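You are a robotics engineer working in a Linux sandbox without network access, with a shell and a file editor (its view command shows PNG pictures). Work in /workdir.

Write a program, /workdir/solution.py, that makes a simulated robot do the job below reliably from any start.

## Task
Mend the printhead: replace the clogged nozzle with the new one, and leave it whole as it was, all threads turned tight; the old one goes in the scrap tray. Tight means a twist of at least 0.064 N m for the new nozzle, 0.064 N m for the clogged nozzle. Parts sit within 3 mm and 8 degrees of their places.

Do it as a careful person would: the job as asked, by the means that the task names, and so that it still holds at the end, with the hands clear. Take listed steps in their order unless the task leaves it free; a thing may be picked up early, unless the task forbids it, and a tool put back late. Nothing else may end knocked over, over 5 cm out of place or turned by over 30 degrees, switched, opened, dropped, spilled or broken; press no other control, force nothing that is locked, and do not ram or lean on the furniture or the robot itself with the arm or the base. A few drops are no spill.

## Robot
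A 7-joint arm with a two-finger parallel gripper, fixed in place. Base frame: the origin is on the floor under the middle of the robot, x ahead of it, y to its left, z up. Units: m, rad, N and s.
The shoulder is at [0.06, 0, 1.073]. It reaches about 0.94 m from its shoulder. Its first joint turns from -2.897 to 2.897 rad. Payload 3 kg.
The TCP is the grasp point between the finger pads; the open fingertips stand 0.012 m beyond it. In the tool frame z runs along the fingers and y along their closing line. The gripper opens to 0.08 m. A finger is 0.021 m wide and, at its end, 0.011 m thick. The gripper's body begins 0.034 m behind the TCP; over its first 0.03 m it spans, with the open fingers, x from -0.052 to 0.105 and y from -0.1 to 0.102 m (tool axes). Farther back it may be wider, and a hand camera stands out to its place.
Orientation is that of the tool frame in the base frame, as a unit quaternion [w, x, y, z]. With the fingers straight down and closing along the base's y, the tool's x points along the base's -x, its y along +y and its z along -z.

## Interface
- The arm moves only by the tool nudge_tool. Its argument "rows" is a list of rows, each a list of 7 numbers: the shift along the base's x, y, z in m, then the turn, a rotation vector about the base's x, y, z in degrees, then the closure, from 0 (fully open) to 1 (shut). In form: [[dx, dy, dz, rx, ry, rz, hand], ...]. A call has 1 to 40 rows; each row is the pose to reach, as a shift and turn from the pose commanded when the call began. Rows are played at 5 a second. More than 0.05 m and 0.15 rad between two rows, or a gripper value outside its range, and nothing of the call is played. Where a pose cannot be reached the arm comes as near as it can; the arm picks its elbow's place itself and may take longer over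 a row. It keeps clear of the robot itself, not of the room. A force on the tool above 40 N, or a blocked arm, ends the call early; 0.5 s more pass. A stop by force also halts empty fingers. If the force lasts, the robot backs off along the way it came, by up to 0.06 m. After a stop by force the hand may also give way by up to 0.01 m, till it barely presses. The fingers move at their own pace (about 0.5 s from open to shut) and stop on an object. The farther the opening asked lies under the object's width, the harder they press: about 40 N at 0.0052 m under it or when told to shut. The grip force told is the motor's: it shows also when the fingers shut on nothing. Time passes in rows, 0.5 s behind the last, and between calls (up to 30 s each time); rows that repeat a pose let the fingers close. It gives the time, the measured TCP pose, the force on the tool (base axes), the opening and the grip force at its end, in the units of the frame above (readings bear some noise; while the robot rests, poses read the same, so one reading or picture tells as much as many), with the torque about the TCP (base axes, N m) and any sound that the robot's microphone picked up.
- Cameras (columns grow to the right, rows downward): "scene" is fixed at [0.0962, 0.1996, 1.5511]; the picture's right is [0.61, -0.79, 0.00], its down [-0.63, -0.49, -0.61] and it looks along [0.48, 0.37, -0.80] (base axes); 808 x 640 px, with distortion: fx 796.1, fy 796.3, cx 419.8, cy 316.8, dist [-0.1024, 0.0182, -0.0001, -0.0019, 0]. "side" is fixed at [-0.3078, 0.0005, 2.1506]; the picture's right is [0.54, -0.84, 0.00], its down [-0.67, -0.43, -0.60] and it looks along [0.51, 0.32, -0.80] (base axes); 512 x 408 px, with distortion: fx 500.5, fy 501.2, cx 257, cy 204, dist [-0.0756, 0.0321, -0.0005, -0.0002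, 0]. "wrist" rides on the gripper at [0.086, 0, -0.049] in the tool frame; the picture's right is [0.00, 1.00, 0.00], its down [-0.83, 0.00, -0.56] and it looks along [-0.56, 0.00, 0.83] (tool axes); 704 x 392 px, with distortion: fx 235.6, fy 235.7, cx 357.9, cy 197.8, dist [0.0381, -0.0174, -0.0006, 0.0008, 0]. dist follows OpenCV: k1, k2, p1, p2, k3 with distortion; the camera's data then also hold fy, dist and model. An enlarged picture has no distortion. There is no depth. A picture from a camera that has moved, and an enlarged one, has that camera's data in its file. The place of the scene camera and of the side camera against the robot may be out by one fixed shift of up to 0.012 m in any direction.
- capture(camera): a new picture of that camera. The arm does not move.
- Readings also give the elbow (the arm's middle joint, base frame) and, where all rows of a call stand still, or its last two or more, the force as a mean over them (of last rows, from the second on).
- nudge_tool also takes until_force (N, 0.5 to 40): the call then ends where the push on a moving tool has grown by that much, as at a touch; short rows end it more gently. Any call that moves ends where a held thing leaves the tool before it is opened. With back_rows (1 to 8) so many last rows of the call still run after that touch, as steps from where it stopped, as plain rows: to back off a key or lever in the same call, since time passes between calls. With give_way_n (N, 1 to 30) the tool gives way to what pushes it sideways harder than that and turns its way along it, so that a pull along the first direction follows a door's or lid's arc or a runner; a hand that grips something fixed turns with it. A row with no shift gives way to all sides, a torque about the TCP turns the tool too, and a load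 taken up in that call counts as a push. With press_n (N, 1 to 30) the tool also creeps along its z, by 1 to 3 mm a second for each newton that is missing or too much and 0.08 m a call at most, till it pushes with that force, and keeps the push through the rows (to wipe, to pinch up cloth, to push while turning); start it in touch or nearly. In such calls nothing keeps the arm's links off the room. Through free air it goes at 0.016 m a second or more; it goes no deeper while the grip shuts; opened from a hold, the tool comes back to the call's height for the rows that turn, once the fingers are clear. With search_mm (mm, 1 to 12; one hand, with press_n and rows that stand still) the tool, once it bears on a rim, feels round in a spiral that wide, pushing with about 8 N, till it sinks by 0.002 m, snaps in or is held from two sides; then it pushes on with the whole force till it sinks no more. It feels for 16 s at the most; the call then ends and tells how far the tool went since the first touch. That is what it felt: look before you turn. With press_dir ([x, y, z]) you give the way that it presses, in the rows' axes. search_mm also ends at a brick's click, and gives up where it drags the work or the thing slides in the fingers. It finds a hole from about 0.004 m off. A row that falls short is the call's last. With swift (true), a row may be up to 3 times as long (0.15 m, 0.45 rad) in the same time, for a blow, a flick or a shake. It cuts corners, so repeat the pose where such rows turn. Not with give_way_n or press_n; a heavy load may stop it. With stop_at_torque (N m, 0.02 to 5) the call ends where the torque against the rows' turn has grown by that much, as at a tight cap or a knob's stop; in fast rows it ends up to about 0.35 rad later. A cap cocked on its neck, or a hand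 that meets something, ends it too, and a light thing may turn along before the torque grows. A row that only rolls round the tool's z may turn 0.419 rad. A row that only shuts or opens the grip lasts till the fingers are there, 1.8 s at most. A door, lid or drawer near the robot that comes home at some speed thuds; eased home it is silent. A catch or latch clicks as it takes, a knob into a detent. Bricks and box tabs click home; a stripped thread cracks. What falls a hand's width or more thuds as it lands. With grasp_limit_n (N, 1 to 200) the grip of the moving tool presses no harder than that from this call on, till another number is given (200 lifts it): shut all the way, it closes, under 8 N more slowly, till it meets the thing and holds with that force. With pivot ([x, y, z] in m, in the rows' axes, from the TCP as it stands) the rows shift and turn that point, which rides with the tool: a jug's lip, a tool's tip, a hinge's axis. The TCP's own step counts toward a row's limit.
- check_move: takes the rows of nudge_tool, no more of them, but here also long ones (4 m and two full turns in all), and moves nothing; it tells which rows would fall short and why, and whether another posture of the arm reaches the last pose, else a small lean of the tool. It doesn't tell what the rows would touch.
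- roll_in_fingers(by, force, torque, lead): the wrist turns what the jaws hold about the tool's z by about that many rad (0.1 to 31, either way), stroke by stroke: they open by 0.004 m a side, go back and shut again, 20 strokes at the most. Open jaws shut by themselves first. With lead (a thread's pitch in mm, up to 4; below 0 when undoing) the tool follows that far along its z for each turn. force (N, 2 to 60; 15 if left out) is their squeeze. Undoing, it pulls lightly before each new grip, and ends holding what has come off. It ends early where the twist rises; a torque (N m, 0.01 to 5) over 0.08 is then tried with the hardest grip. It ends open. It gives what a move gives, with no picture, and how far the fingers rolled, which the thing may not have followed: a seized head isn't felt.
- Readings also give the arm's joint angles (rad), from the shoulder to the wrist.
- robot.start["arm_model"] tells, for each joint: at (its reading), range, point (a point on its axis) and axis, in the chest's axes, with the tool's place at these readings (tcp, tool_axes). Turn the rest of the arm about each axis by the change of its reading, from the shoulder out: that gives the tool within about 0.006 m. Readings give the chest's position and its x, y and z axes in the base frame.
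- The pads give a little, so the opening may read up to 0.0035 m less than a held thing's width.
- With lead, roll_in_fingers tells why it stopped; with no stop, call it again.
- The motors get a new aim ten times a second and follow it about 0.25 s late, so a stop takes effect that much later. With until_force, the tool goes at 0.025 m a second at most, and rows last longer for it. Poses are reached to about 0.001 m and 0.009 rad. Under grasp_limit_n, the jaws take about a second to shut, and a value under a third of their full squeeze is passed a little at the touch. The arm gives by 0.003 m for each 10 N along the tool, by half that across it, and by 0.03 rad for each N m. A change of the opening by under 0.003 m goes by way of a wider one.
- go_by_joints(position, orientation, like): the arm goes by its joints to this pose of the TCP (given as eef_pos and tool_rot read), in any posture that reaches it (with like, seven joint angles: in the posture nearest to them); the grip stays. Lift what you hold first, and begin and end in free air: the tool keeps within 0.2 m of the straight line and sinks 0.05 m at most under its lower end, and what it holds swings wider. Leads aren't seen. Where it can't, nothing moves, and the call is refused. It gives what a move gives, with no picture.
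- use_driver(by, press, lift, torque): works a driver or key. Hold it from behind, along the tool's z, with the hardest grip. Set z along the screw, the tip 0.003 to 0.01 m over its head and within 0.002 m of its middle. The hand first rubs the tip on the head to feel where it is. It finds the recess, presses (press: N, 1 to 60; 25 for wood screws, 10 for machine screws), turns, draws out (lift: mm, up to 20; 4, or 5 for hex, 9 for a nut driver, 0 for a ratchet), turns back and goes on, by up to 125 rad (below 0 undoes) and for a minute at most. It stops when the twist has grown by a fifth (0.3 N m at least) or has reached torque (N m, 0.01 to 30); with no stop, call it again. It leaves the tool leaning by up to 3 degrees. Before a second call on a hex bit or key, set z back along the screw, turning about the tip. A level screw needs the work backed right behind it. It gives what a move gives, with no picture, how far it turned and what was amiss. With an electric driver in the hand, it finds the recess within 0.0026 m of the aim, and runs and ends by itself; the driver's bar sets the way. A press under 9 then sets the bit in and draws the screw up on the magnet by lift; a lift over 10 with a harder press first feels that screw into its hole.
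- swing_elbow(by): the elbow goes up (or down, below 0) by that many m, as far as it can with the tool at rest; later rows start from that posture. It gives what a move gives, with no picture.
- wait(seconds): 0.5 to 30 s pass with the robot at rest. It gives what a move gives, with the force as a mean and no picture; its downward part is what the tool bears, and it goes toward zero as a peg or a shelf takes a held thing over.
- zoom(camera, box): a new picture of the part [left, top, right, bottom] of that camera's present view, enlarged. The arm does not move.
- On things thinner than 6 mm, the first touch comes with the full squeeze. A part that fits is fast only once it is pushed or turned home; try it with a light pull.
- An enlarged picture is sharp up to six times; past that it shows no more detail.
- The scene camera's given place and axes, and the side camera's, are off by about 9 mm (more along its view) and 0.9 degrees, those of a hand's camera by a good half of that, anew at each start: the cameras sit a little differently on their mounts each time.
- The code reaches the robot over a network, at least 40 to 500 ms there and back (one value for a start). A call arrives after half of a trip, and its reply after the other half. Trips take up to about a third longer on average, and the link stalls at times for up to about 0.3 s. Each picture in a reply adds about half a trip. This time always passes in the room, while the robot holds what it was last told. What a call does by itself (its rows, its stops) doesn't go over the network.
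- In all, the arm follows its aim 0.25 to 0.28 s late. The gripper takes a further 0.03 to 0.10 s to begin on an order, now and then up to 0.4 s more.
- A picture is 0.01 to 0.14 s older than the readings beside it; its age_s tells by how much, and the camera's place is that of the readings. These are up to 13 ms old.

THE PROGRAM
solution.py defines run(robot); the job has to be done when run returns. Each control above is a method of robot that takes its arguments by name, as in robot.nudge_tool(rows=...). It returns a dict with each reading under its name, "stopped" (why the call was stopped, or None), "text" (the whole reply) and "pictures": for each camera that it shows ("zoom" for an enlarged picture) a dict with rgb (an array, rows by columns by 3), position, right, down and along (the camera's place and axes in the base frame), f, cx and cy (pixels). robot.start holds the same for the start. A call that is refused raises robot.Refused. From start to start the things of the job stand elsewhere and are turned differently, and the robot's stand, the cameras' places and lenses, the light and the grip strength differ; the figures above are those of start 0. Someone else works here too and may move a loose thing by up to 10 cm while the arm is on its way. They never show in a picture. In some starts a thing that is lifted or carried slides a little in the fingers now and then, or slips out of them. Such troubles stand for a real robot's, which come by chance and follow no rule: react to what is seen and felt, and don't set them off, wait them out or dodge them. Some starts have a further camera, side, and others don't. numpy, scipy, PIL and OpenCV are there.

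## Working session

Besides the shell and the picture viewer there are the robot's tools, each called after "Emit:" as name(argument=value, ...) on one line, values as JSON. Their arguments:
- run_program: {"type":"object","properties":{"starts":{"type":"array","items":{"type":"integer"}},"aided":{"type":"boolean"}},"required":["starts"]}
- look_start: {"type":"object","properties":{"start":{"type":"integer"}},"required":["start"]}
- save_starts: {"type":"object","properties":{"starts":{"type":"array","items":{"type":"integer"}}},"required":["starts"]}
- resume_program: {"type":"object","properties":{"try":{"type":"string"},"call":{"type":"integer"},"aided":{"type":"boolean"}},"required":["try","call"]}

Start 0 reads:
clock: 0.0
eef_pos: [0.4663, 0.1337, 1.051]
tool_rot: [0.0, 0.001, 1.0, 0.0]
contact_force: [-1.0, -0.1, -0.3]
moment: [0.01, -0.01, 0.0]
opening: 0.0802
grip_force: 0.1
joint angles: [0.304, -0.339, 0.014, 2.485, 0.005, 0.993, 0.314]
elbow: [0.0335, -0.0077, 1.4002]
chest position: [-0.0, 0.0, 1.073]
chest axes: [[1.0, -0.0004, 0.0], [0.0004, 1.0, 0.0], [0.0, 0.0, 1.0]]
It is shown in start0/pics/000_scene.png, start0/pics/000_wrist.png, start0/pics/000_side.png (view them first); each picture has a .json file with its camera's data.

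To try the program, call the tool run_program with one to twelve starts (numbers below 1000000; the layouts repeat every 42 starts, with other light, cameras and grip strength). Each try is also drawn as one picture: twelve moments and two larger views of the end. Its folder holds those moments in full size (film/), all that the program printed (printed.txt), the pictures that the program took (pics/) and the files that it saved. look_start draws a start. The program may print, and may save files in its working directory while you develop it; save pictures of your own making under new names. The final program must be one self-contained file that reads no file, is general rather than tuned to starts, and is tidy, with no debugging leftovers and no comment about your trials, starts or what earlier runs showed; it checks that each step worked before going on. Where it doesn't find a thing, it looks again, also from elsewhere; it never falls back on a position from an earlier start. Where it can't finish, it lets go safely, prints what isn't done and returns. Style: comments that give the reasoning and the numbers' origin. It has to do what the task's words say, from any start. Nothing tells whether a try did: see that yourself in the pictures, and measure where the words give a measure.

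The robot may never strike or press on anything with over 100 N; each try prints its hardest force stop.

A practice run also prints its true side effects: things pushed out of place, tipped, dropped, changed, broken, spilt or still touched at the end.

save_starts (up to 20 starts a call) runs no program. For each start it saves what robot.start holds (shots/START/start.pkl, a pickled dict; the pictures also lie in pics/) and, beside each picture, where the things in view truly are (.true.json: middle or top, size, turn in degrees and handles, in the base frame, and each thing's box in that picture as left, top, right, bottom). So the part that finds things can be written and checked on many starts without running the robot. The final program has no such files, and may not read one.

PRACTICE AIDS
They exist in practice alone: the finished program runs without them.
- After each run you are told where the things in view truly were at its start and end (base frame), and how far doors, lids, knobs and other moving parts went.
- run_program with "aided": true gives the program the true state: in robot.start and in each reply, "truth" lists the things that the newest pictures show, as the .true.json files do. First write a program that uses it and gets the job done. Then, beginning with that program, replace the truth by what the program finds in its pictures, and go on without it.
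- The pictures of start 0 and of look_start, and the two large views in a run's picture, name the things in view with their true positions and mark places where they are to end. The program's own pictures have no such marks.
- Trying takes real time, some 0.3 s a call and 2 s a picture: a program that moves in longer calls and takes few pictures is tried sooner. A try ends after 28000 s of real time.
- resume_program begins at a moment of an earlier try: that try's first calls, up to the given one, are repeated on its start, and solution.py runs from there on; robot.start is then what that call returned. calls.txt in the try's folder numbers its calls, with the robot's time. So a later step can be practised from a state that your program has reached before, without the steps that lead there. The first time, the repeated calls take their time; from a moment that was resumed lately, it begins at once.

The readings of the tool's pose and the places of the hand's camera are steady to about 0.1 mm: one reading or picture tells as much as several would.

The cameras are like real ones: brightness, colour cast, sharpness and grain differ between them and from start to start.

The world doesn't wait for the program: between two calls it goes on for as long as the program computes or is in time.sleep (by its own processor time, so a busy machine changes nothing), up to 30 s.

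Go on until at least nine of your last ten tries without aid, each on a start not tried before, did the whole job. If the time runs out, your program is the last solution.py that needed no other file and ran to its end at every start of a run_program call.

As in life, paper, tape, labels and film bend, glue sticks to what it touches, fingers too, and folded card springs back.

```bash
cd /workdir; ls -laR . | head -50; cat start0/pics/*.json; nproc; free -g; python3 -c "import cv2, scipy, numpy; print(cv2.__version__, scipy.__version__, numpy.__version__)"; pip list 2>/dev/null
```

```text
.:
total 16
drwxr-xr-x  4 agent agent 4096 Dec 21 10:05 .
drwxr-xr-x 22 root  root  4096 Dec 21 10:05 ..
drwxr-xr-x  2 agent agent 4096 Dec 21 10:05 pics
drwxr-xr-x  3 agent agent 4096 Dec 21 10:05 start0

./pics:
total 8
drwxr-xr-x 2 agent agent 4096 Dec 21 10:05 .
drwxr-xr-x 4 agent agent 4096 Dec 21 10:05 ..

./start0:
total 12
drwxr-xr-x 3 agent agent 4096 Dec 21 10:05 .
drwxr-xr-x 4 agent agent 4096 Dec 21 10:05 ..
drwxr-xr-x 2 agent agent 4096 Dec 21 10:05 pics

./start0/pics:
total 1156
drwxr-xr-x 2 agent agent   4096 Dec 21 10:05 .
drwxr-xr-x 3 agent agent   4096 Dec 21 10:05 ..
-rw-r--r-- 1 agent agent    276 Jan  1  1970 000_scene.json
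-rw-r--r-- 1 agent agent 587526 Jan  1  1970 000_scene.png
-rw-r--r-- 1 agent agent    279 Jan  1  1970 000_side.json
-rw-r--r-- 1 agent agent 263171 Jan  1  1970 000_side.png
-rw-r--r-- 1 agent agent    270 Jan  1  1970 000_wrist.json
-rw-r--r-- 1 agent agent 304649 Jan  1  1970 000_wrist.png
{"position": [0.0962, 0.1996, 1.5511], "right": [0.61, -0.7924, 0.0], "down": [-0.6306, -0.4854, -0.6056], "along": [0.4799, 0.3694, -0.7958], "f": 796.1, "cx": 419.8, "cy": 316.8, "fy": 796.3, "dist": [-0.1024, 0.0182, -0.0001, -0.0019, 0], "model": "radial", "age_s": 0.069}{"position": [-0.3078, 0.0005, 2.1506], "right": [0.5388, -0.8424, 0.0], "down": [-0.6721, -0.4299, -0.6029], "along": [0.5079, 0.3249, -0.7978], "f": 500.5, "cx": 257.0, "cy": 204.0, "fy": 501.2, "dist": [-0.0756, 0.0321, -0.0005, -0.0002, 0], "model": "radial", "age_s": 0.082}{"position": [0.38, 0.1337, 1.1004], "right": [0.0013, 1.0, 0.0017], "down": [0.827, -0.0021, 0.5622], "along": [0.5622, 0.0007, -0.827], "f": 235.6, "cx": 357.9, "cy": 197.8, "fy": 235.7, "dist": [0.0381, -0.0174, -0.0006, 0.0008, 0], "model": "radial", "age_s": 0.088}2
               total        used        free      shared  buff/cache   available
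Mem:               3           0           3           0           0           3
Swap:              0           0           0
4.12.0 1.16.1 2.3.5
```

View /workdir/start0/pics/000_scene.png

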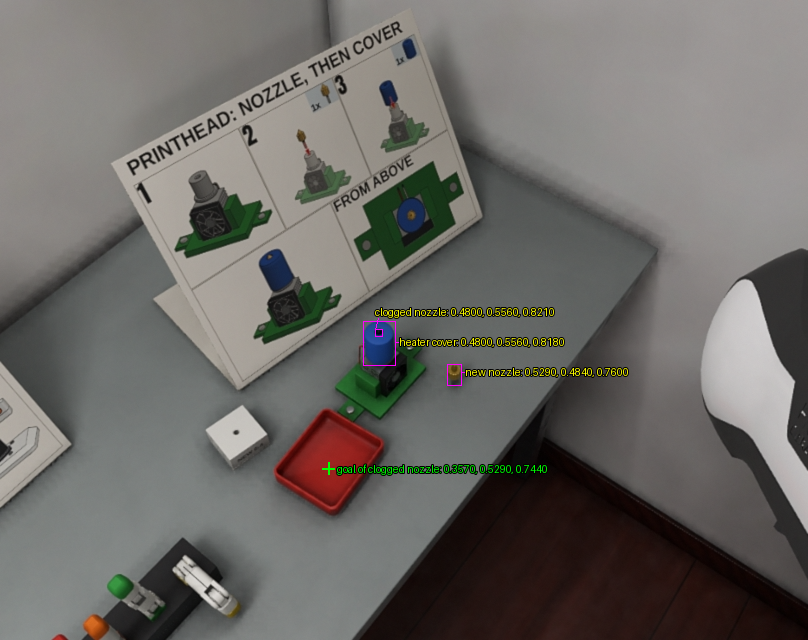

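View /workdir/start0/pics/000_wrist.png

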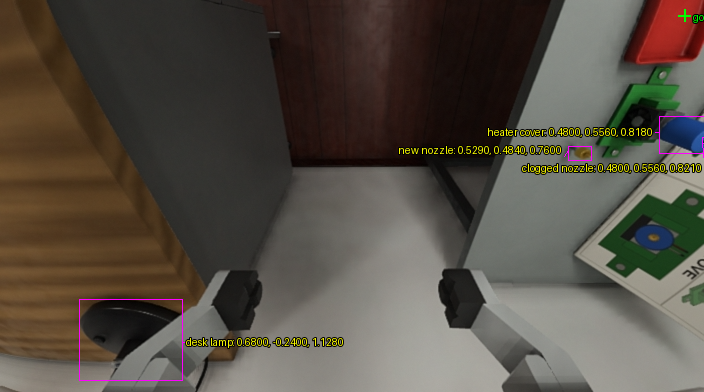

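View /workdir/start0/pics/000_side.png

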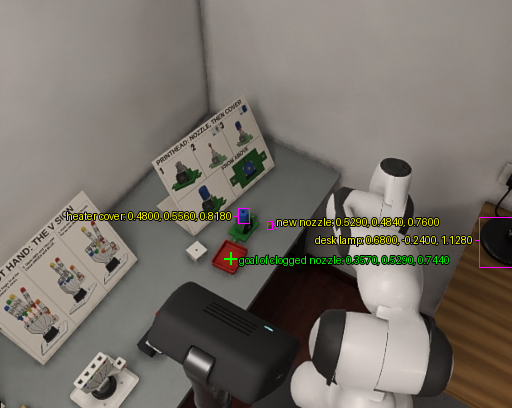

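Emit:
save_starts(starts=[0,1,2,3,4,5,6,7,8,9,10,11,12,13,14,15,16,17,18,19])

```text
shots/0: start.pkl, pics/000_scene.true.json, pics/000_wrist.true.json, pics/000_side.true.json
shots/1: start.pkl, pics/000_scene.true.json, pics/000_wrist.true.json, pics/000_side.true.json
shots/2: start.pkl, pics/000_scene.true.json, pics/000_wrist.true.json, pics/000_side.true.json
shots/3: start.pkl, pics/000_scene.true.json, pics/000_wrist.true.json, pics/000_side.true.json
shots/4: start.pkl, pics/000_scene.true.json, pics/000_wrist.true.json, pics/000_side.true.json
shots/5: start.pkl, pics/000_scene.true.json, pics/000_wrist.true.json, pics/000_side.true.json
shots/6: start.pkl, pics/000_scene.true.json, pics/000_wrist.true.json, pics/000_side.true.json
shots/7: start.pkl, pics/000_scene.true.json, pics/000_wrist.true.json, pics/000_side.true.json
shots/8: start.pkl, pics/000_scene.true.json, pics/000_wrist.true.json, pics/000_side.true.json
shots/9: start.pkl, pics/000_scene.true.json, pics/000_wrist.true.json, pics/000_side.true.json
shots/10: start.pkl, pics/000_scene.true.json, pics/000_wrist.true.json, pics/000_side.true.json
shots/11: start.pkl, pics/000_scene.true.json, pics/000_wrist.true.json, pics/000_side.true.json
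shots/12: start.pkl, pics/000_scene.true.json, pics/000_wrist.true.json, pics/000_side.true.json
shots/13: start.pkl, pics/000_scene.true.json, pics/000_wrist.true.json, pics/000_side.true.json
shots/14: start.pkl, pics/000_scene.true.json, pics/000_wrist.true.json, pics/000_side.true.json
shots/15: start.pkl, pics/000_scene.true.json, pics/000_wrist.true.json, pics/000_side.true.json
shots/16: start.pkl, pics/000_scene.true.json, pics/000_wrist.true.json, pics/000_side.true.json
shots/17: start.pkl, pics/000_scene.true.json, pics/000_wrist.true.json, pics/000_side.true.json
shots/18: start.pkl, pics/000_scene.true.json, pics/000_wrist.true.json, pics/000_side.true.json
shots/19: start.pkl, pics/000_scene.true.json, pics/000_wrist.true.json, pics/000_side.true.json
```

```bash
cd /workdir; ls shots shots/0 shots/0/pics; cat shots/0/pics/*.true.json; python3 -c "
import pickle
d=pickle.load(open('shots/0/start.pkl','rb'))
for k,v in d.items():
    if k=='pictures':
        for c,p in v.items(): print(c,{a:(b.shape if a=='rgb' else b) for a,b in p.items()})
    else: print(k,repr(v))
"
```

```text
shots:
0
1
10
11
12
13
14
15
16
17
18
19
2
3
4
5
6
7
8
9

shots/0:
pics
start.pkl

shots/0/pics:
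000_scene.json
000_scene.png
000_scene.true.json
000_side.json
000_side.png
000_side.true.json
000_wrist.json
000_wrist.png
000_wrist.true.json
{"time_s": 0.0, "things": [{"name": "new nozzle", "centre": [0.529, 0.484, 0.76], "size": [0.016, 0.016, 0.041], "yaw": -152.0, "tilt": 0, "foot_top_z": [0.74, 0.781], "box": [447, 364, 461, 385]}, {"name": "heater cover", "centre": [0.48, 0.556, 0.818], "size": [0.032, 0.034, 0.04], "yaw": 0.0, "tilt": 0, "foot_top_z": [0.798, 0.838], "box": [363, 321, 395, 365]}, {"name": "clogged nozzle", "centre": [0.48, 0.556, 0.821], "size": [0.016, 0.016, 0.041], "yaw": 0.0, "tilt": 0, "foot_top_z": [0.8, 0.841], "box": [375, 329, 382, 336]}, {"name": "scrap tray", "top": [0.357, 0.529, 0.744], "size": [0.094, 0.079], "yaw": -175.0}, {"name": "desk lamp", "centre": [0.68, -0.24, 1.128], "size": [0.17, 0.374, 0.456], "yaw": -70.0, "tilt": 0, "foot_top_z": [0.9, 1.356]}]}{"time_s": 0.0, "things": [{"name": "new nozzle", "centre": [0.529, 0.484, 0.76], "size": [0.016, 0.016, 0.041], "yaw": -152.0, "tilt": 0, "foot_top_z": [0.74, 0.781], "box": [267, 221, 272, 229]}, {"name": "heater cover", "centre": [0.48, 0.556, 0.818], "size": [0.032, 0.034, 0.04], "yaw": 0.0, "tilt": 0, "foot_top_z": [0.798, 0.838], "box": [238, 208, 249, 223]}, {"name": "clogged nozzle", "centre": [0.48, 0.556, 0.821], "size": [0.016, 0.016, 0.041], "yaw": 0.0, "tilt": 0, "foot_top_z": [0.8, 0.841]}, {"name": "scrap tray", "top": [0.357, 0.529, 0.744], "size": [0.094, 0.079], "yaw": -175.0}, {"name": "desk lamp", "centre": [0.68, -0.24, 1.128], "size": [0.17, 0.374, 0.456], "yaw": -70.0, "tilt": 0, "foot_top_z": [0.9, 1.356], "box": [479, 217, 516, 267]}]}{"time_s": 0.0, "things": [{"name": "new nozzle", "centre": [0.529, 0.484, 0.76], "size": [0.016, 0.016, 0.041], "yaw":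 -152.0, "tilt": 0, "foot_top_z": [0.74, 0.781], "box": [568, 146, 591, 160]}, {"name": "heater cover", "centre": [0.48, 0.556, 0.818], "size": [0.032, 0.034, 0.04], "yaw": 0.0, "tilt": 0, "foot_top_z": [0.798, 0.838], "box": [659, 116, 720, 153]}, {"name": "clogged nozzle", "centre": [0.48, 0.556, 0.821], "size": [0.016, 0.016, 0.041], "yaw": 0.0, "tilt": 0, "foot_top_z": [0.8, 0.841], "box": [702, 137, 711, 143]}, {"name": "scrap tray", "top": [0.357, 0.529, 0.744], "size": [0.094, 0.079], "yaw": -175.0}, {"name": "desk lamp", "centre": [0.68, -0.24, 1.128], "size": [0.17, 0.374, 0.456], "yaw": -70.0, "tilt": 0, "foot_top_z": [0.9, 1.356], "box": [79, 299, 182, 380]}]}stopped None
text 'clock: 0.0\neef_pos: [0.4663, 0.1337, 1.051]\ntool_rot: [0.0, 0.001, 1.0, 0.0]\ncontact_force: [-1.0, -0.1, -0.3]\nmoment: [0.01, -0.01, 0.0]\nopening: 0.0802\ngrip_force: 0.1\njoint angles: [0.304, -0.339, 0.014, 2.485, 0.005, 0.993, 0.314]\nelbow: [0.0335, -0.0077, 1.4002]\nchest position: [-0.0, 0.0, 1.073]\nchest axes: [[1.0, -0.0004, 0.0], [0.0004, 1.0, 0.0], [0.0, 0.0, 1.0]]'
clock 0.0
eef_pos [0.4663, 0.1337, 1.051]
tool_rot [0.0, 0.001, 1.0, 0.0]
contact_force [-1.0, -0.1, -0.3]
moment [0.01, -0.01, 0.0]
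opening 0.0802
grip_force 0.1
joint angles [0.304, -0.339, 0.014, 2.485, 0.005, 0.993, 0.314]
elbow [0.0335, -0.0077, 1.4002]
chest position [-0.0, 0.0, 1.073]
chest axes [[1.0, -0.0004, 0.0], [0.0004, 1.0, 0.0], [0.0, 0.0, 1.0]]
scene {'position': array([0.0962, 0.1996, 1.5511]), 'right': array([ 0.61  , -0.7924,  0.    ]), 'down': array([-0.6306, -0.4854, -0.6056]), 'along': array([ 0.4799,  0.3694, -0.7958]), 'f': 796.1, 'cx': 419.8, 'cy': 316.8, 'fy': 796.3, 'dist': array([-1.024e-01,  1.820e-02, -1.000e-04, -1.900e-03,  0.000e+00]), 'model': 'radial', 'age_s': 0.069, 'rgb': (640, 808, 3)}
wrist {'position': array([0.38  , 0.1337, 1.1004]), 'right': array([0.0013, 1.    , 0.0017]), 'down': array([ 0.827 , -0.0021,  0.5622]), 'along': array([ 5.622e-01,  7.000e-04, -8.270e-01]), 'f': 235.6, 'cx': 357.9, 'cy': 197.8, 'fy': 235.7, 'dist': array([ 0.0381, -0.0174, -0.0006,  0.0008,  0.    ]), 'model': 'radial', 'age_s': 0.088, 'rgb': (392, 704, 3)}
side {'position': array([-3.0780e-01,  5.0000e-04,  2.1506e+00]), 'right': array([ 0.5388, -0.8424,  0.    ]), 'down': array([-0.6721, -0.4299, -0.6029]), 'along': array([ 0.5079,  0.3249, -0.7978]), 'f': 500.5, 'cx': 257.0, 'cy': 204.0, 'fy': 501.2, 'dist': array([-0.0756,  0.0321, -0.0005, -0.0002,  0.    ]), 'model': 'radial', 'age_s': 0.082, 'rgb': (408, 512, 3)}
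arm_model {'at': [0.30456, -0.33807, 0.01361, 2.48587, 0.00541, 0.99379, 0.31503], 'range': [[-2.86234, 2.86234], [-1.72788, 1.72788], [-2.86234, 2.86234], [0.10472, 3.03687], [-2.86234, 2.86234], [-0.57596, 3.12414], [-3.64774, 2.07694]], 'point': [[0.06, 0.0, 0.0], [0.06, 0.0, 0.0], [-0.04, -0.0314, 0.2981], [0.0339, -0.007, 0.3255], [0.3826, 0.1069, 0.1851], [0.3826, 0.1069, 0.1851], [0.4663, 0.1341, 0.0781]], 'axis': [[0.0, 0.0, 1.0], [-0.2999, 0.954, 0.0], [-0.3164, -0.0995, 0.9434], [-0.3121, 0.9501, -0.0045], [0.797, 0.2592, -0.5455], [-0.3093, 0.951, 0.0], [0.0001, 0.0, -1.0]], 'slides': [False, False, False, False, False, False, False], 'tcp': [0.4663, 0.1341, -0.0219], 'tool_axes': [[-1.0, 0.0005, -0.0001], [0.0005, 1.0, 0.0], [0.0001, 0.0, -1.0]]}
```

Emit:
save_starts(starts=[20,21,22,23,24,25,26,27,28,29])

```text
shots/20: start.pkl, pics/000_scene.true.json, pics/000_wrist.true.json, pics/000_side.true.json
shots/21: start.pkl, pics/000_scene.true.json, pics/000_wrist.true.json, pics/000_side.true.json
shots/22: start.pkl, pics/000_scene.true.json, pics/000_wrist.true.json, pics/000_side.true.json
shots/23: start.pkl, pics/000_scene.true.json, pics/000_wrist.true.json, pics/000_side.true.json
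shots/24: start.pkl, pics/000_scene.true.json, pics/000_wrist.true.json, pics/000_side.true.json
shots/25: start.pkl, pics/000_scene.true.json, pics/000_wrist.true.json, pics/000_side.true.json
shots/26: start.pkl, pics/000_scene.true.json, pics/000_wrist.true.json, pics/000_side.true.json
shots/27: start.pkl, pics/000_scene.true.json, pics/000_wrist.true.json, pics/000_side.true.json
shots/28: start.pkl, pics/000_scene.true.json, pics/000_wrist.true.json, pics/000_side.true.json
shots/29: start.pkl, pics/000_scene.true.json, pics/000_wrist.true.json, pics/000_side.true.json
```

```bash
cd /workdir; cat > tab.py <<'E'
import pickle,json,glob,numpy as np
for s in range(30):
    d=pickle.load(open(f'shots/{s}/start.pkl','rb'))
    T={}
    for f in glob.glob(f'shots/{s}/pics/*.true.json'):
        for t in json.load(open(f))['things']: T[t['name']]=t
    print(s,list(d['pictures']),d['eef_pos'],d['chest position'],np.round(d['pictures']['scene']['position'],2),d['pictures']['scene']['rgb'].shape, d['pictures']['wrist']['rgb'].shape,d['pictures']['wrist']['f'])
    for n,t in T.items(): print('    ',n,t.get('centre',t.get('top')),t['size'],t['yaw'],t.get('tilt'),t.get('foot_top_z'))
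E
python3 tab.py
python3 -c "
import pickle,cv2,numpy as np
for b in range(0,30,6):
    ims=[cv2.resize(pickle.load(open(f'shots/{s}/start.pkl','rb'))['pictures']['scene']['rgb'],(640,506)) for s in range(b,b+6)]
    cv2.imwrite(f'm{b}.png',np.vstack([np.hstack(ims[:3]),np.hstack(ims[3:])])[...,::-1])
"
```

```text
0 ['scene', 'wrist', 'side'] [0.4663, 0.1337, 1.051] [-0.0, 0.0, 1.073] [0.1  0.2  1.55] (640, 808, 3) (392, 704, 3) 235.6
     new nozzle [0.529, 0.484, 0.76] [0.016, 0.016, 0.041] -152.0 0 [0.74, 0.781]
     heater cover [0.48, 0.556, 0.818] [0.032, 0.034, 0.04] 0.0 0 [0.798, 0.838]
     clogged nozzle [0.48, 0.556, 0.821] [0.016, 0.016, 0.041] 0.0 0 [0.8, 0.841]
     scrap tray [0.357, 0.529, 0.744] [0.094, 0.079] -175.0 None None
     desk lamp [0.68, -0.24, 1.128] [0.17, 0.374, 0.456] -70.0 0 [0.9, 1.356]
1 ['scene', 'wrist', 'side'] [0.484, 0.0303, 1.0382] [-0.0, -0.0, 1.073] [-0.24  0.66  1.78] (640, 808, 3) (392, 704, 3) 235.6
     new nozzle [0.34, 0.451, 0.76] [0.016, 0.016, 0.041] -110.0 0 [0.74, 0.781]
     heater cover [0.53, 0.456, 0.818] [0.032, 0.034, 0.04] 0.0 0 [0.798, 0.838]
     clogged nozzle [0.53, 0.456, 0.821] [0.016, 0.016, 0.041] 0.0 0 [0.8, 0.841]
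     scrap tray [0.358, 0.544, 0.744] [0.094, 0.079] 14.0 None None
2 ['scene', 'wrist', 'side'] [0.4023, 0.2819, 1.0959] [0.0001, 0.0002, 1.0732] [0.15 0.36 1.55] (640, 808, 3) (392, 704, 3) 235.6
     new nozzle [0.402, 0.504, 0.76] [0.016, 0.016, 0.041] -37.0 0 [0.74, 0.781]
     heater cover [0.63, 0.556, 0.818] [0.032, 0.034, 0.04] 0.0 0 [0.798, 0.838]
     clogged nozzle [0.63, 0.556, 0.821] [0.016, 0.016, 0.041] 0.0 0 [0.8, 0.841]
     scrap tray [0.533, 0.639, 0.744] [0.094, 0.079] 6.0 None NoneTraceback (most recent call last):
  File "/workdir/tab.py", line 8, in <module>
    for n,t in T.items(): print('    ',n,t.get('centre',t.get('top')),t['size'],t['yaw'],t.get('tilt'),t.get('foot_top_z'))
                                                                      ~^^^^^^^^
KeyError: 'size'
```

```bash
cd /workdir; cat > tab.py <<'E'
import pickle,json,glob,numpy as np
for s in range(30):
    d=pickle.load(open(f'shots/{s}/start.pkl','rb'))
    T={}
    for f in glob.glob(f'shots/{s}/pics/*.true.json'):
        for t in json.load(open(f))['things']: T[t['name']]=t
    print(s,len(d['pictures']),d['eef_pos'],d['tool_rot'],d['chest position'][2],np.round(d['pictures']['scene']['position'],2),d['pictures']['scene']['f'],d['pictures']['wrist']['f'])
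    print('    ',' | '.join(f"{n[:9]} {t.get('centre',t.get('top'))} {t.get('yaw')}" for n,t in T.items() if n in('new nozzle','heater cover','scrap tray')), [n for n in T if n not in('new nozzle','heater cover','scrap tray','clogged nozzle')], {tuple(T[n]['size']) for n in ('new nozzle','heater cover','scrap tray') if n in T}-{(0.016, 0.016, 0.041),(0.032, 0.034, 0.04),(0.094, 0.079)})
E
python3 tab.py
```

```text
0 3 [0.4663, 0.1337, 1.051] [0.0, 0.001, 1.0, 0.0] 1.073 [0.1  0.2  1.55] 796.1 235.6
     new nozzl [0.529, 0.484, 0.76] -152.0 | heater co [0.48, 0.556, 0.818] 0.0 | scrap tra [0.357, 0.529, 0.744] -175.0 ['desk lamp'] set()
1 3 [0.484, 0.0303, 1.0382] [0.0, 0.001, 1.0, 0.0] 1.073 [-0.24  0.66  1.78] 796.1 235.6
     new nozzl [0.34, 0.451, 0.76] -110.0 | heater co [0.53, 0.456, 0.818] 0.0 | scrap tra [0.358, 0.544, 0.744] 14.0 [] set()
2 3 [0.4023, 0.2819, 1.0959] [0.0, 0.001, 1.0, 0.0] 1.0732 [0.15 0.36 1.55] 796.1 235.6
     new nozzl [0.402, 0.504, 0.76] -37.0 | heater co [0.63, 0.556, 0.818] 0.0 | scrap tra [0.533, 0.639, 0.744] 6.0 ['ring finger tip', 'long finger tip', 'long finger link', 'ring finger link', 'nozzle block', 'printed long finger', 'index finger tip', 'thumb tip', 'printed ring finger', 'index finger link', 'printed thumb'] set()
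3 3 [0.4115, 0.0201, 1.0586] [0.0, 0.0, 1.0, 0.0] 1.073 [-0.14  0.5   1.38] 610.5 235.6
     new nozzl [0.503, 0.566, 0.76] -35.0 | heater co [0.58, 0.606, 0.818] 0.0 | scrap tra [0.464, 0.677, 0.744] 177.0 [] set()
4 3 [0.1468, 0.4784, 1.0353] [0.0, 0.0, 1.0, 0.0] 1.0732 [0.79 0.06 1.59] 791.5 235.6
     new nozzl [0.526, 0.475, 0.76] -116.0 | heater co [0.58, 0.556, 0.818] 0.0 | scrap tra [0.364, 0.499, 0.744] 166.0 ['index finger tip', 'ring finger tip', 'thumb tip', 'index finger link', 'ring finger link', 'little finger link', 'printed index finger', 'printed thumb', 'little finger tip', 'printed little finger', 'printed ring finger', 'long finger link'] set()
5 3 [0.0561, 0.4191, 1.1117] [0.0, 0.0, 1.0, 0.0] 1.0729 [0.77 0.08 1.57] 731.1 235.6
     new nozzl [0.383, 0.646, 0.748] -163.0 | heater co [0.48, 0.556, 0.818] 0.0 | scrap tra [0.576, 0.489, 0.744] 99.0 ['index finger tip', 'ring finger tip', 'thumb tip', 'index finger link', 'ring finger link', 'little finger link', 'little finger tip', 'long finger link', 'printed thumb', 'printed index finger', 'printed ring finger', 'printed little finger'] set()
6 3 [0.1001, 0.4326, 1.0376] [0.0, 0.0, 1.0, 0.001] 1.0728 [-0.03  0.82  1.59] 796.1 235.6
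     new nozzl [0.47, 0.66, 0.76] -134.0 | heater co [0.48, 0.556, 0.818] 0.0 | scrap tra [0.326, 0.681, 0.744] 19.0 ['ring finger tip', 'index finger tip', 'thumb tip', 'ring finger link', 'index finger link', 'long finger link', 'long finger tip', 'printed ring finger', 'printed thumb', 'printed long finger', 'little finger link', 'printed index finger'] set()
7 3 [0.3874, 0.0376, 1.113] [0.0, 0.0, 1.0, 0.0] 1.0729 [-0.21  0.2   1.79] 796.1 235.6
     new nozzl [0.432, 0.487, 0.76] 177.0 | heater co [0.53, 0.456, 0.818] 0.0 | scrap tra [0.514, 0.371, 0.744] -173.0 [] set()
8 3 [0.3292, 0.3112, 1.1127] [0.0, 0.0, 1.0, 0.0] 1.0729 [-0.28 -0.05  1.58] 796.1 235.6
     new nozzl [0.317, 0.508, 0.76] 74.0 | heater co [0.43, 0.506, 0.818] 0.0 | scrap tra [0.433, 0.607, 0.744] 44.0 ['nozzle block', 'long finger link', 'ring finger tip', 'long finger tip', 'printed long finger', 'ring finger link'] set()
9 3 [0.1295, 0.3866, 1.1062] [0.0, 0.001, 1.0, 0.0] 1.073 [-0.11  0.73  1.53] 796.1 235.6
     new nozzl [0.534, 0.415, 0.76] 15.0 | heater co [0.53, 0.506, 0.818] 0.0 | scrap tra [0.357, 0.608, 0.744] -173.0 ['ring finger tip', 'index finger tip', 'thumb tip', 'ring finger link', 'index finger link', 'long finger link', 'little finger link', 'printed thumb', 'printed ring finger', 'printed index finger', 'little finger tip', 'long finger tip'] set()
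10 3 [0.4588, -0.1577, 1.043] [0.0, 0.0, 1.0, 0.0] 1.0731 [-0.16  0.56  1.49] 796.1 235.6
     new nozzl [0.585, 0.163, 0.76] -70.0 | heater co [0.803, 0.054, 0.818] -45.0 | scrap tra [0.876, 0.152, 0.744] -48.0 [] set()
11 3 [0.3075, 0.3752, 1.1106] [0.0, 0.0, 1.0, 0.0] 1.073 [-0.06  0.26  1.35] 796.1 235.6
     new nozzl [0.369, 0.504, 0.76] 64.0 | heater co [0.58, 0.506, 0.818] 0.0 | scrap tra [0.528, 0.586, 0.744] 1.0 ['ring finger tip', 'index finger tip', 'ring finger link', 'long finger link', 'thumb tip', 'long finger tip', 'printed long finger', 'printed ring finger', 'index finger link', 'printed thumb', 'printed index finger', 'finger holder'] set()
12 3 [0.4664, 0.1762, 1.0496] [0.0, 0.0, 1.0, 0.0] 1.0729 [-0.16  0.01  1.79] 796.1 235.6
     new nozzl [0.322, 0.418, 0.76] -76.0 | heater co [0.43, 0.556, 0.818] 0.0 | scrap tra [0.348, 0.653, 0.744] 56.0 ['nozzle block'] set()
13 3 [0.3048, 0.4695, 1.0856] [0.0, 0.0, 1.0, 0.0] 1.0731 [0.11 0.87 1.56] 796.1 235.6
     new nozzl [0.548, 0.614, 0.76] -167.0 | heater co [0.43, 0.606, 0.818] 0.0 | scrap tra [0.288, 0.669, 0.751] -18.0 ['nozzle block', 'ring finger tip', 'long finger link', 'long finger tip', 'printed long finger', 'ring finger link'] {(0.1, 0.085, 0.022)}
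14 3 [-0.0883, 0.4293, 1.0415] [0.0, 0.0, 1.0, 0.0] 1.0731 [-0.54  0.62  1.82] 796.1 235.6
     new nozzl [0.376, 0.612, 0.76] 34.0 | heater co [0.28, 0.506, 0.818] 0.0 | scrap tra [0.139, 0.597, 0.744] -13.0 ['ring finger tip', 'index finger tip', 'thumb tip', 'ring finger link', 'index finger link', 'long finger link', 'printed ring finger', 'printed thumb', 'long finger tip', 'printed long finger', 'printed index finger', 'little finger link', 'little finger tip'] set()
15 3 [0.5128, -0.1146, 1.0265] [0.0, 0.0, 1.0, 0.0] 1.073 [0.06 0.21 1.85] 796.1 235.6
     new nozzl [0.88, 0.037, 0.76] 147.0 | heater co [0.803, 0.124, 0.818] -45.0 | scrap tra [0.765, 0.249, 0.744] -68.0 ['nozzle block'] set()
16 3 [0.1261, 0.4861, 1.0653] [0.0, 0.0, 1.0, 0.0] 1.0731 [-0.08  0.82  1.5 ] 796.1 235.6
     new nozzl [0.518, 0.521, 0.768] 128.0 | heater co [0.48, 0.506, 0.818] 0.0 | scrap tra [0.384, 0.586, 0.744] -6.0 ['ring finger tip', 'index finger tip', 'thumb tip', 'ring finger link', 'index finger link', 'long finger link', 'printed ring finger', 'printed long finger', 'printed thumb', 'long finger tip', 'printed index finger', 'little finger link'] set()
17 3 [0.4225, 0.1806, 1.1035] [0.0, 0.0, 1.0, 0.0] 1.073 [-0.21  0.39  1.37] 690.3 235.6
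     new nozzl [0.365, 0.642, 0.76] 132.0 | heater co [0.48, 0.606, 0.818] 0.0 | scrap tra [0.343, 0.714, 0.744] 4.0 [] set()
18 3 [0.4004, 0.3912, 1.0497] [0.0, 0.0, 1.0, 0.0] 1.0729 [-0.16  0.26  1.44] 779.9 235.6
     new nozzl [0.53, 0.024, 0.76] 11.0 | heater co [0.733, -0.017, 0.818] -45.0 | scrap tra [0.825, 0.014, 0.744] -50.0 ['index finger tip', 'index finger link', 'ring finger tip', 'thumb tip', 'little finger link', 'printed little finger', 'printed index finger', 'little finger tip', 'ring finger link', 'printed robot hand', 'printed thumb', 'printed ring finger', 'finger holder'] set()
19 3 [0.0222, 0.5259, 1.0399] [0.0, 0.0, 1.0, 0.0] 1.073 [-0.3   0.16  1.43] 796.1 235.6
     new nozzl [0.348, 0.5, 0.76] 66.0 | heater co [0.58, 0.456, 0.818] 0.0 | scrap tra [0.448, 0.563, 0.744] 5.0 ['index finger tip', 'index finger link', 'little finger link', 'printed robot hand', 'printed little finger', 'thumb tip', 'ring finger tip', 'printed index finger', 'little finger tip', 'printed thumb', 'ring finger link', 'finger holder', 'leaflet'] set()
20 3 [0.2651, 0.4067, 1.0329] [0.0, 0.001, 1.0, 0.0] 1.0729 [0.81 0.09 1.56] 796.1 235.6
     new nozzl [0.357, 0.579, 0.76] -25.0 | heater co [0.53, 0.556, 0.818] 0.0 | scrap tra [0.538, 0.455, 0.744] -139.0 ['ring finger tip', 'long finger link', 'long finger tip', 'ring finger link', 'printed long finger', 'index finger tip', 'thumb tip', 'printed ring finger', 'index finger link', 'printed thumb', 'nozzle block', 'printed index finger'] set()
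21 3 [0.0285, 0.4703, 1.1241] [0.0, 0.0, 1.0, 0.0] 1.0729 [-0.4  -0.23  1.52] 796.1 235.6
     new nozzl [0.254, 0.524, 0.76] 114.0 | heater co [0.43, 0.556, 0.818] 0.0 | scrap tra [0.298, 0.626, 0.744] -12.0 ['ring finger tip', 'index finger tip', 'thumb tip', 'ring finger link', 'index finger link', 'long finger link', 'little finger link', 'printed thumb', 'printed ring finger', 'printed index finger', 'little finger tip', 'printed long finger', 'long finger tip'] set()
22 3 [0.4597, 0.0423, 1.0978] [0.0, 0.0, 1.0, 0.0] 1.0731 [-0.36 -0.04  1.54] 796.1 235.6
     new nozzl [0.646, 0.44, 0.76] 149.0 | heater co [0.58, 0.506, 0.818] 0.0 | scrap tra [0.422, 0.54, 0.744] 76.0 [] set()
23 3 [-0.0028, 0.3809, 1.0686] [0.0, 0.0, 1.0, 0.0] 1.0729 [0.52 0.81 1.57] 635.4 235.6
     new nozzl [0.17, 0.429, 0.76] 51.0 | heater co [0.28, 0.506, 0.818] 0.0 | scrap tra [0.318, 0.614, 0.744] -85.0 ['ring finger tip', 'long finger link', 'ring finger link', 'index finger tip', 'long finger tip', 'thumb tip', 'printed long finger', 'printed ring finger', 'index finger link', 'printed thumb', 'printed index finger', 'finger holder'] set()
24 3 [0.0522, 0.4772, 1.0292] [0.0, 0.0, 1.0, 0.0] 1.073 [-0.22  0.65  1.53] 796.1 235.6
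     new nozzl [0.4, 0.512, 0.76] -166.0 | heater co [0.53, 0.506, 0.818] 0.0 | scrap tra [0.392, 0.64, 0.744] 9.0 ['index finger tip', 'ring finger tip', 'index finger link', 'thumb tip', 'little finger link', 'ring finger link', 'printed little finger', 'printed index finger', 'little finger tip', 'printed thumb', 'printed ring finger', 'finger holder'] set()
25 3 [0.3589, 0.2813, 1.0946] [0.0, 0.0, 1.0, 0.0] 1.0731 [-0.1   0.42  1.48] 734.3 235.6
     new nozzl [0.58, 0.678, 0.76] 95.0 | heater co [0.43, 0.606, 0.818] 0.0 | scrap tra [0.347, 0.69, 0.744] -129.0 [] set()
26 3 [0.2354, 0.3855, 1.0282] [0.0, 0.001, 1.0, 0.0] 1.0729 [0.81 0.09 1.56] 796.1 235.6
     new nozzl [0.617, 0.421, 0.76] -66.0 | heater co [0.58, 0.506, 0.818] 0.0 | scrap tra [0.432, 0.568, 0.744] 22.0 ['ring finger tip', 'index finger tip', 'ring finger link', 'thumb tip', 'long finger link', 'long finger tip', 'index finger link', 'printed ring finger', 'printed long finger', 'printed thumb', 'printed index finger', 'little finger link'] set()
27 3 [0.4992, 0.1832, 1.0911] [0.0, 0.0, 1.0, 0.0] 1.0729 [-0.23  0.4   1.37] 761.9 235.6
     new nozzl [0.425, 0.507, 0.76] -169.0 | heater co [0.48, 0.606, 0.818] 0.0 | scrap tra [0.294, 0.684, 0.744] -16.0 ['desk lamp'] set()
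28 3 [0.2127, 0.4513, 1.1188] [0.0, 0.0, 1.0, 0.0] 1.073 [ 0.12 -0.01  1.59] 796.1 235.6
     new nozzl [0.452, 0.387, 0.76] 53.0 | heater co [0.63, 0.456, 0.818] 0.0 | scrap tra [0.518, 0.554, 0.744] -129.0 ['index finger tip', 'ring finger tip', 'thumb tip', 'index finger link', 'ring finger link', 'little finger link', 'printed thumb', 'printed index finger', 'printed ring finger', 'long finger link', 'printed little finger', 'little finger tip'] set()
29 3 [0.4729, 0.0608, 1.0769] [0.0, 0.0, 1.0, 0.0] 1.073 [0.1  0.14 1.54] 796.1 235.6
     new nozzl [0.638, 0.487, 0.76] -19.0 | heater co [0.63, 0.556, 0.818] 0.0 | scrap tra [0.507, 0.603, 0.744] -14.0 [] set()
```

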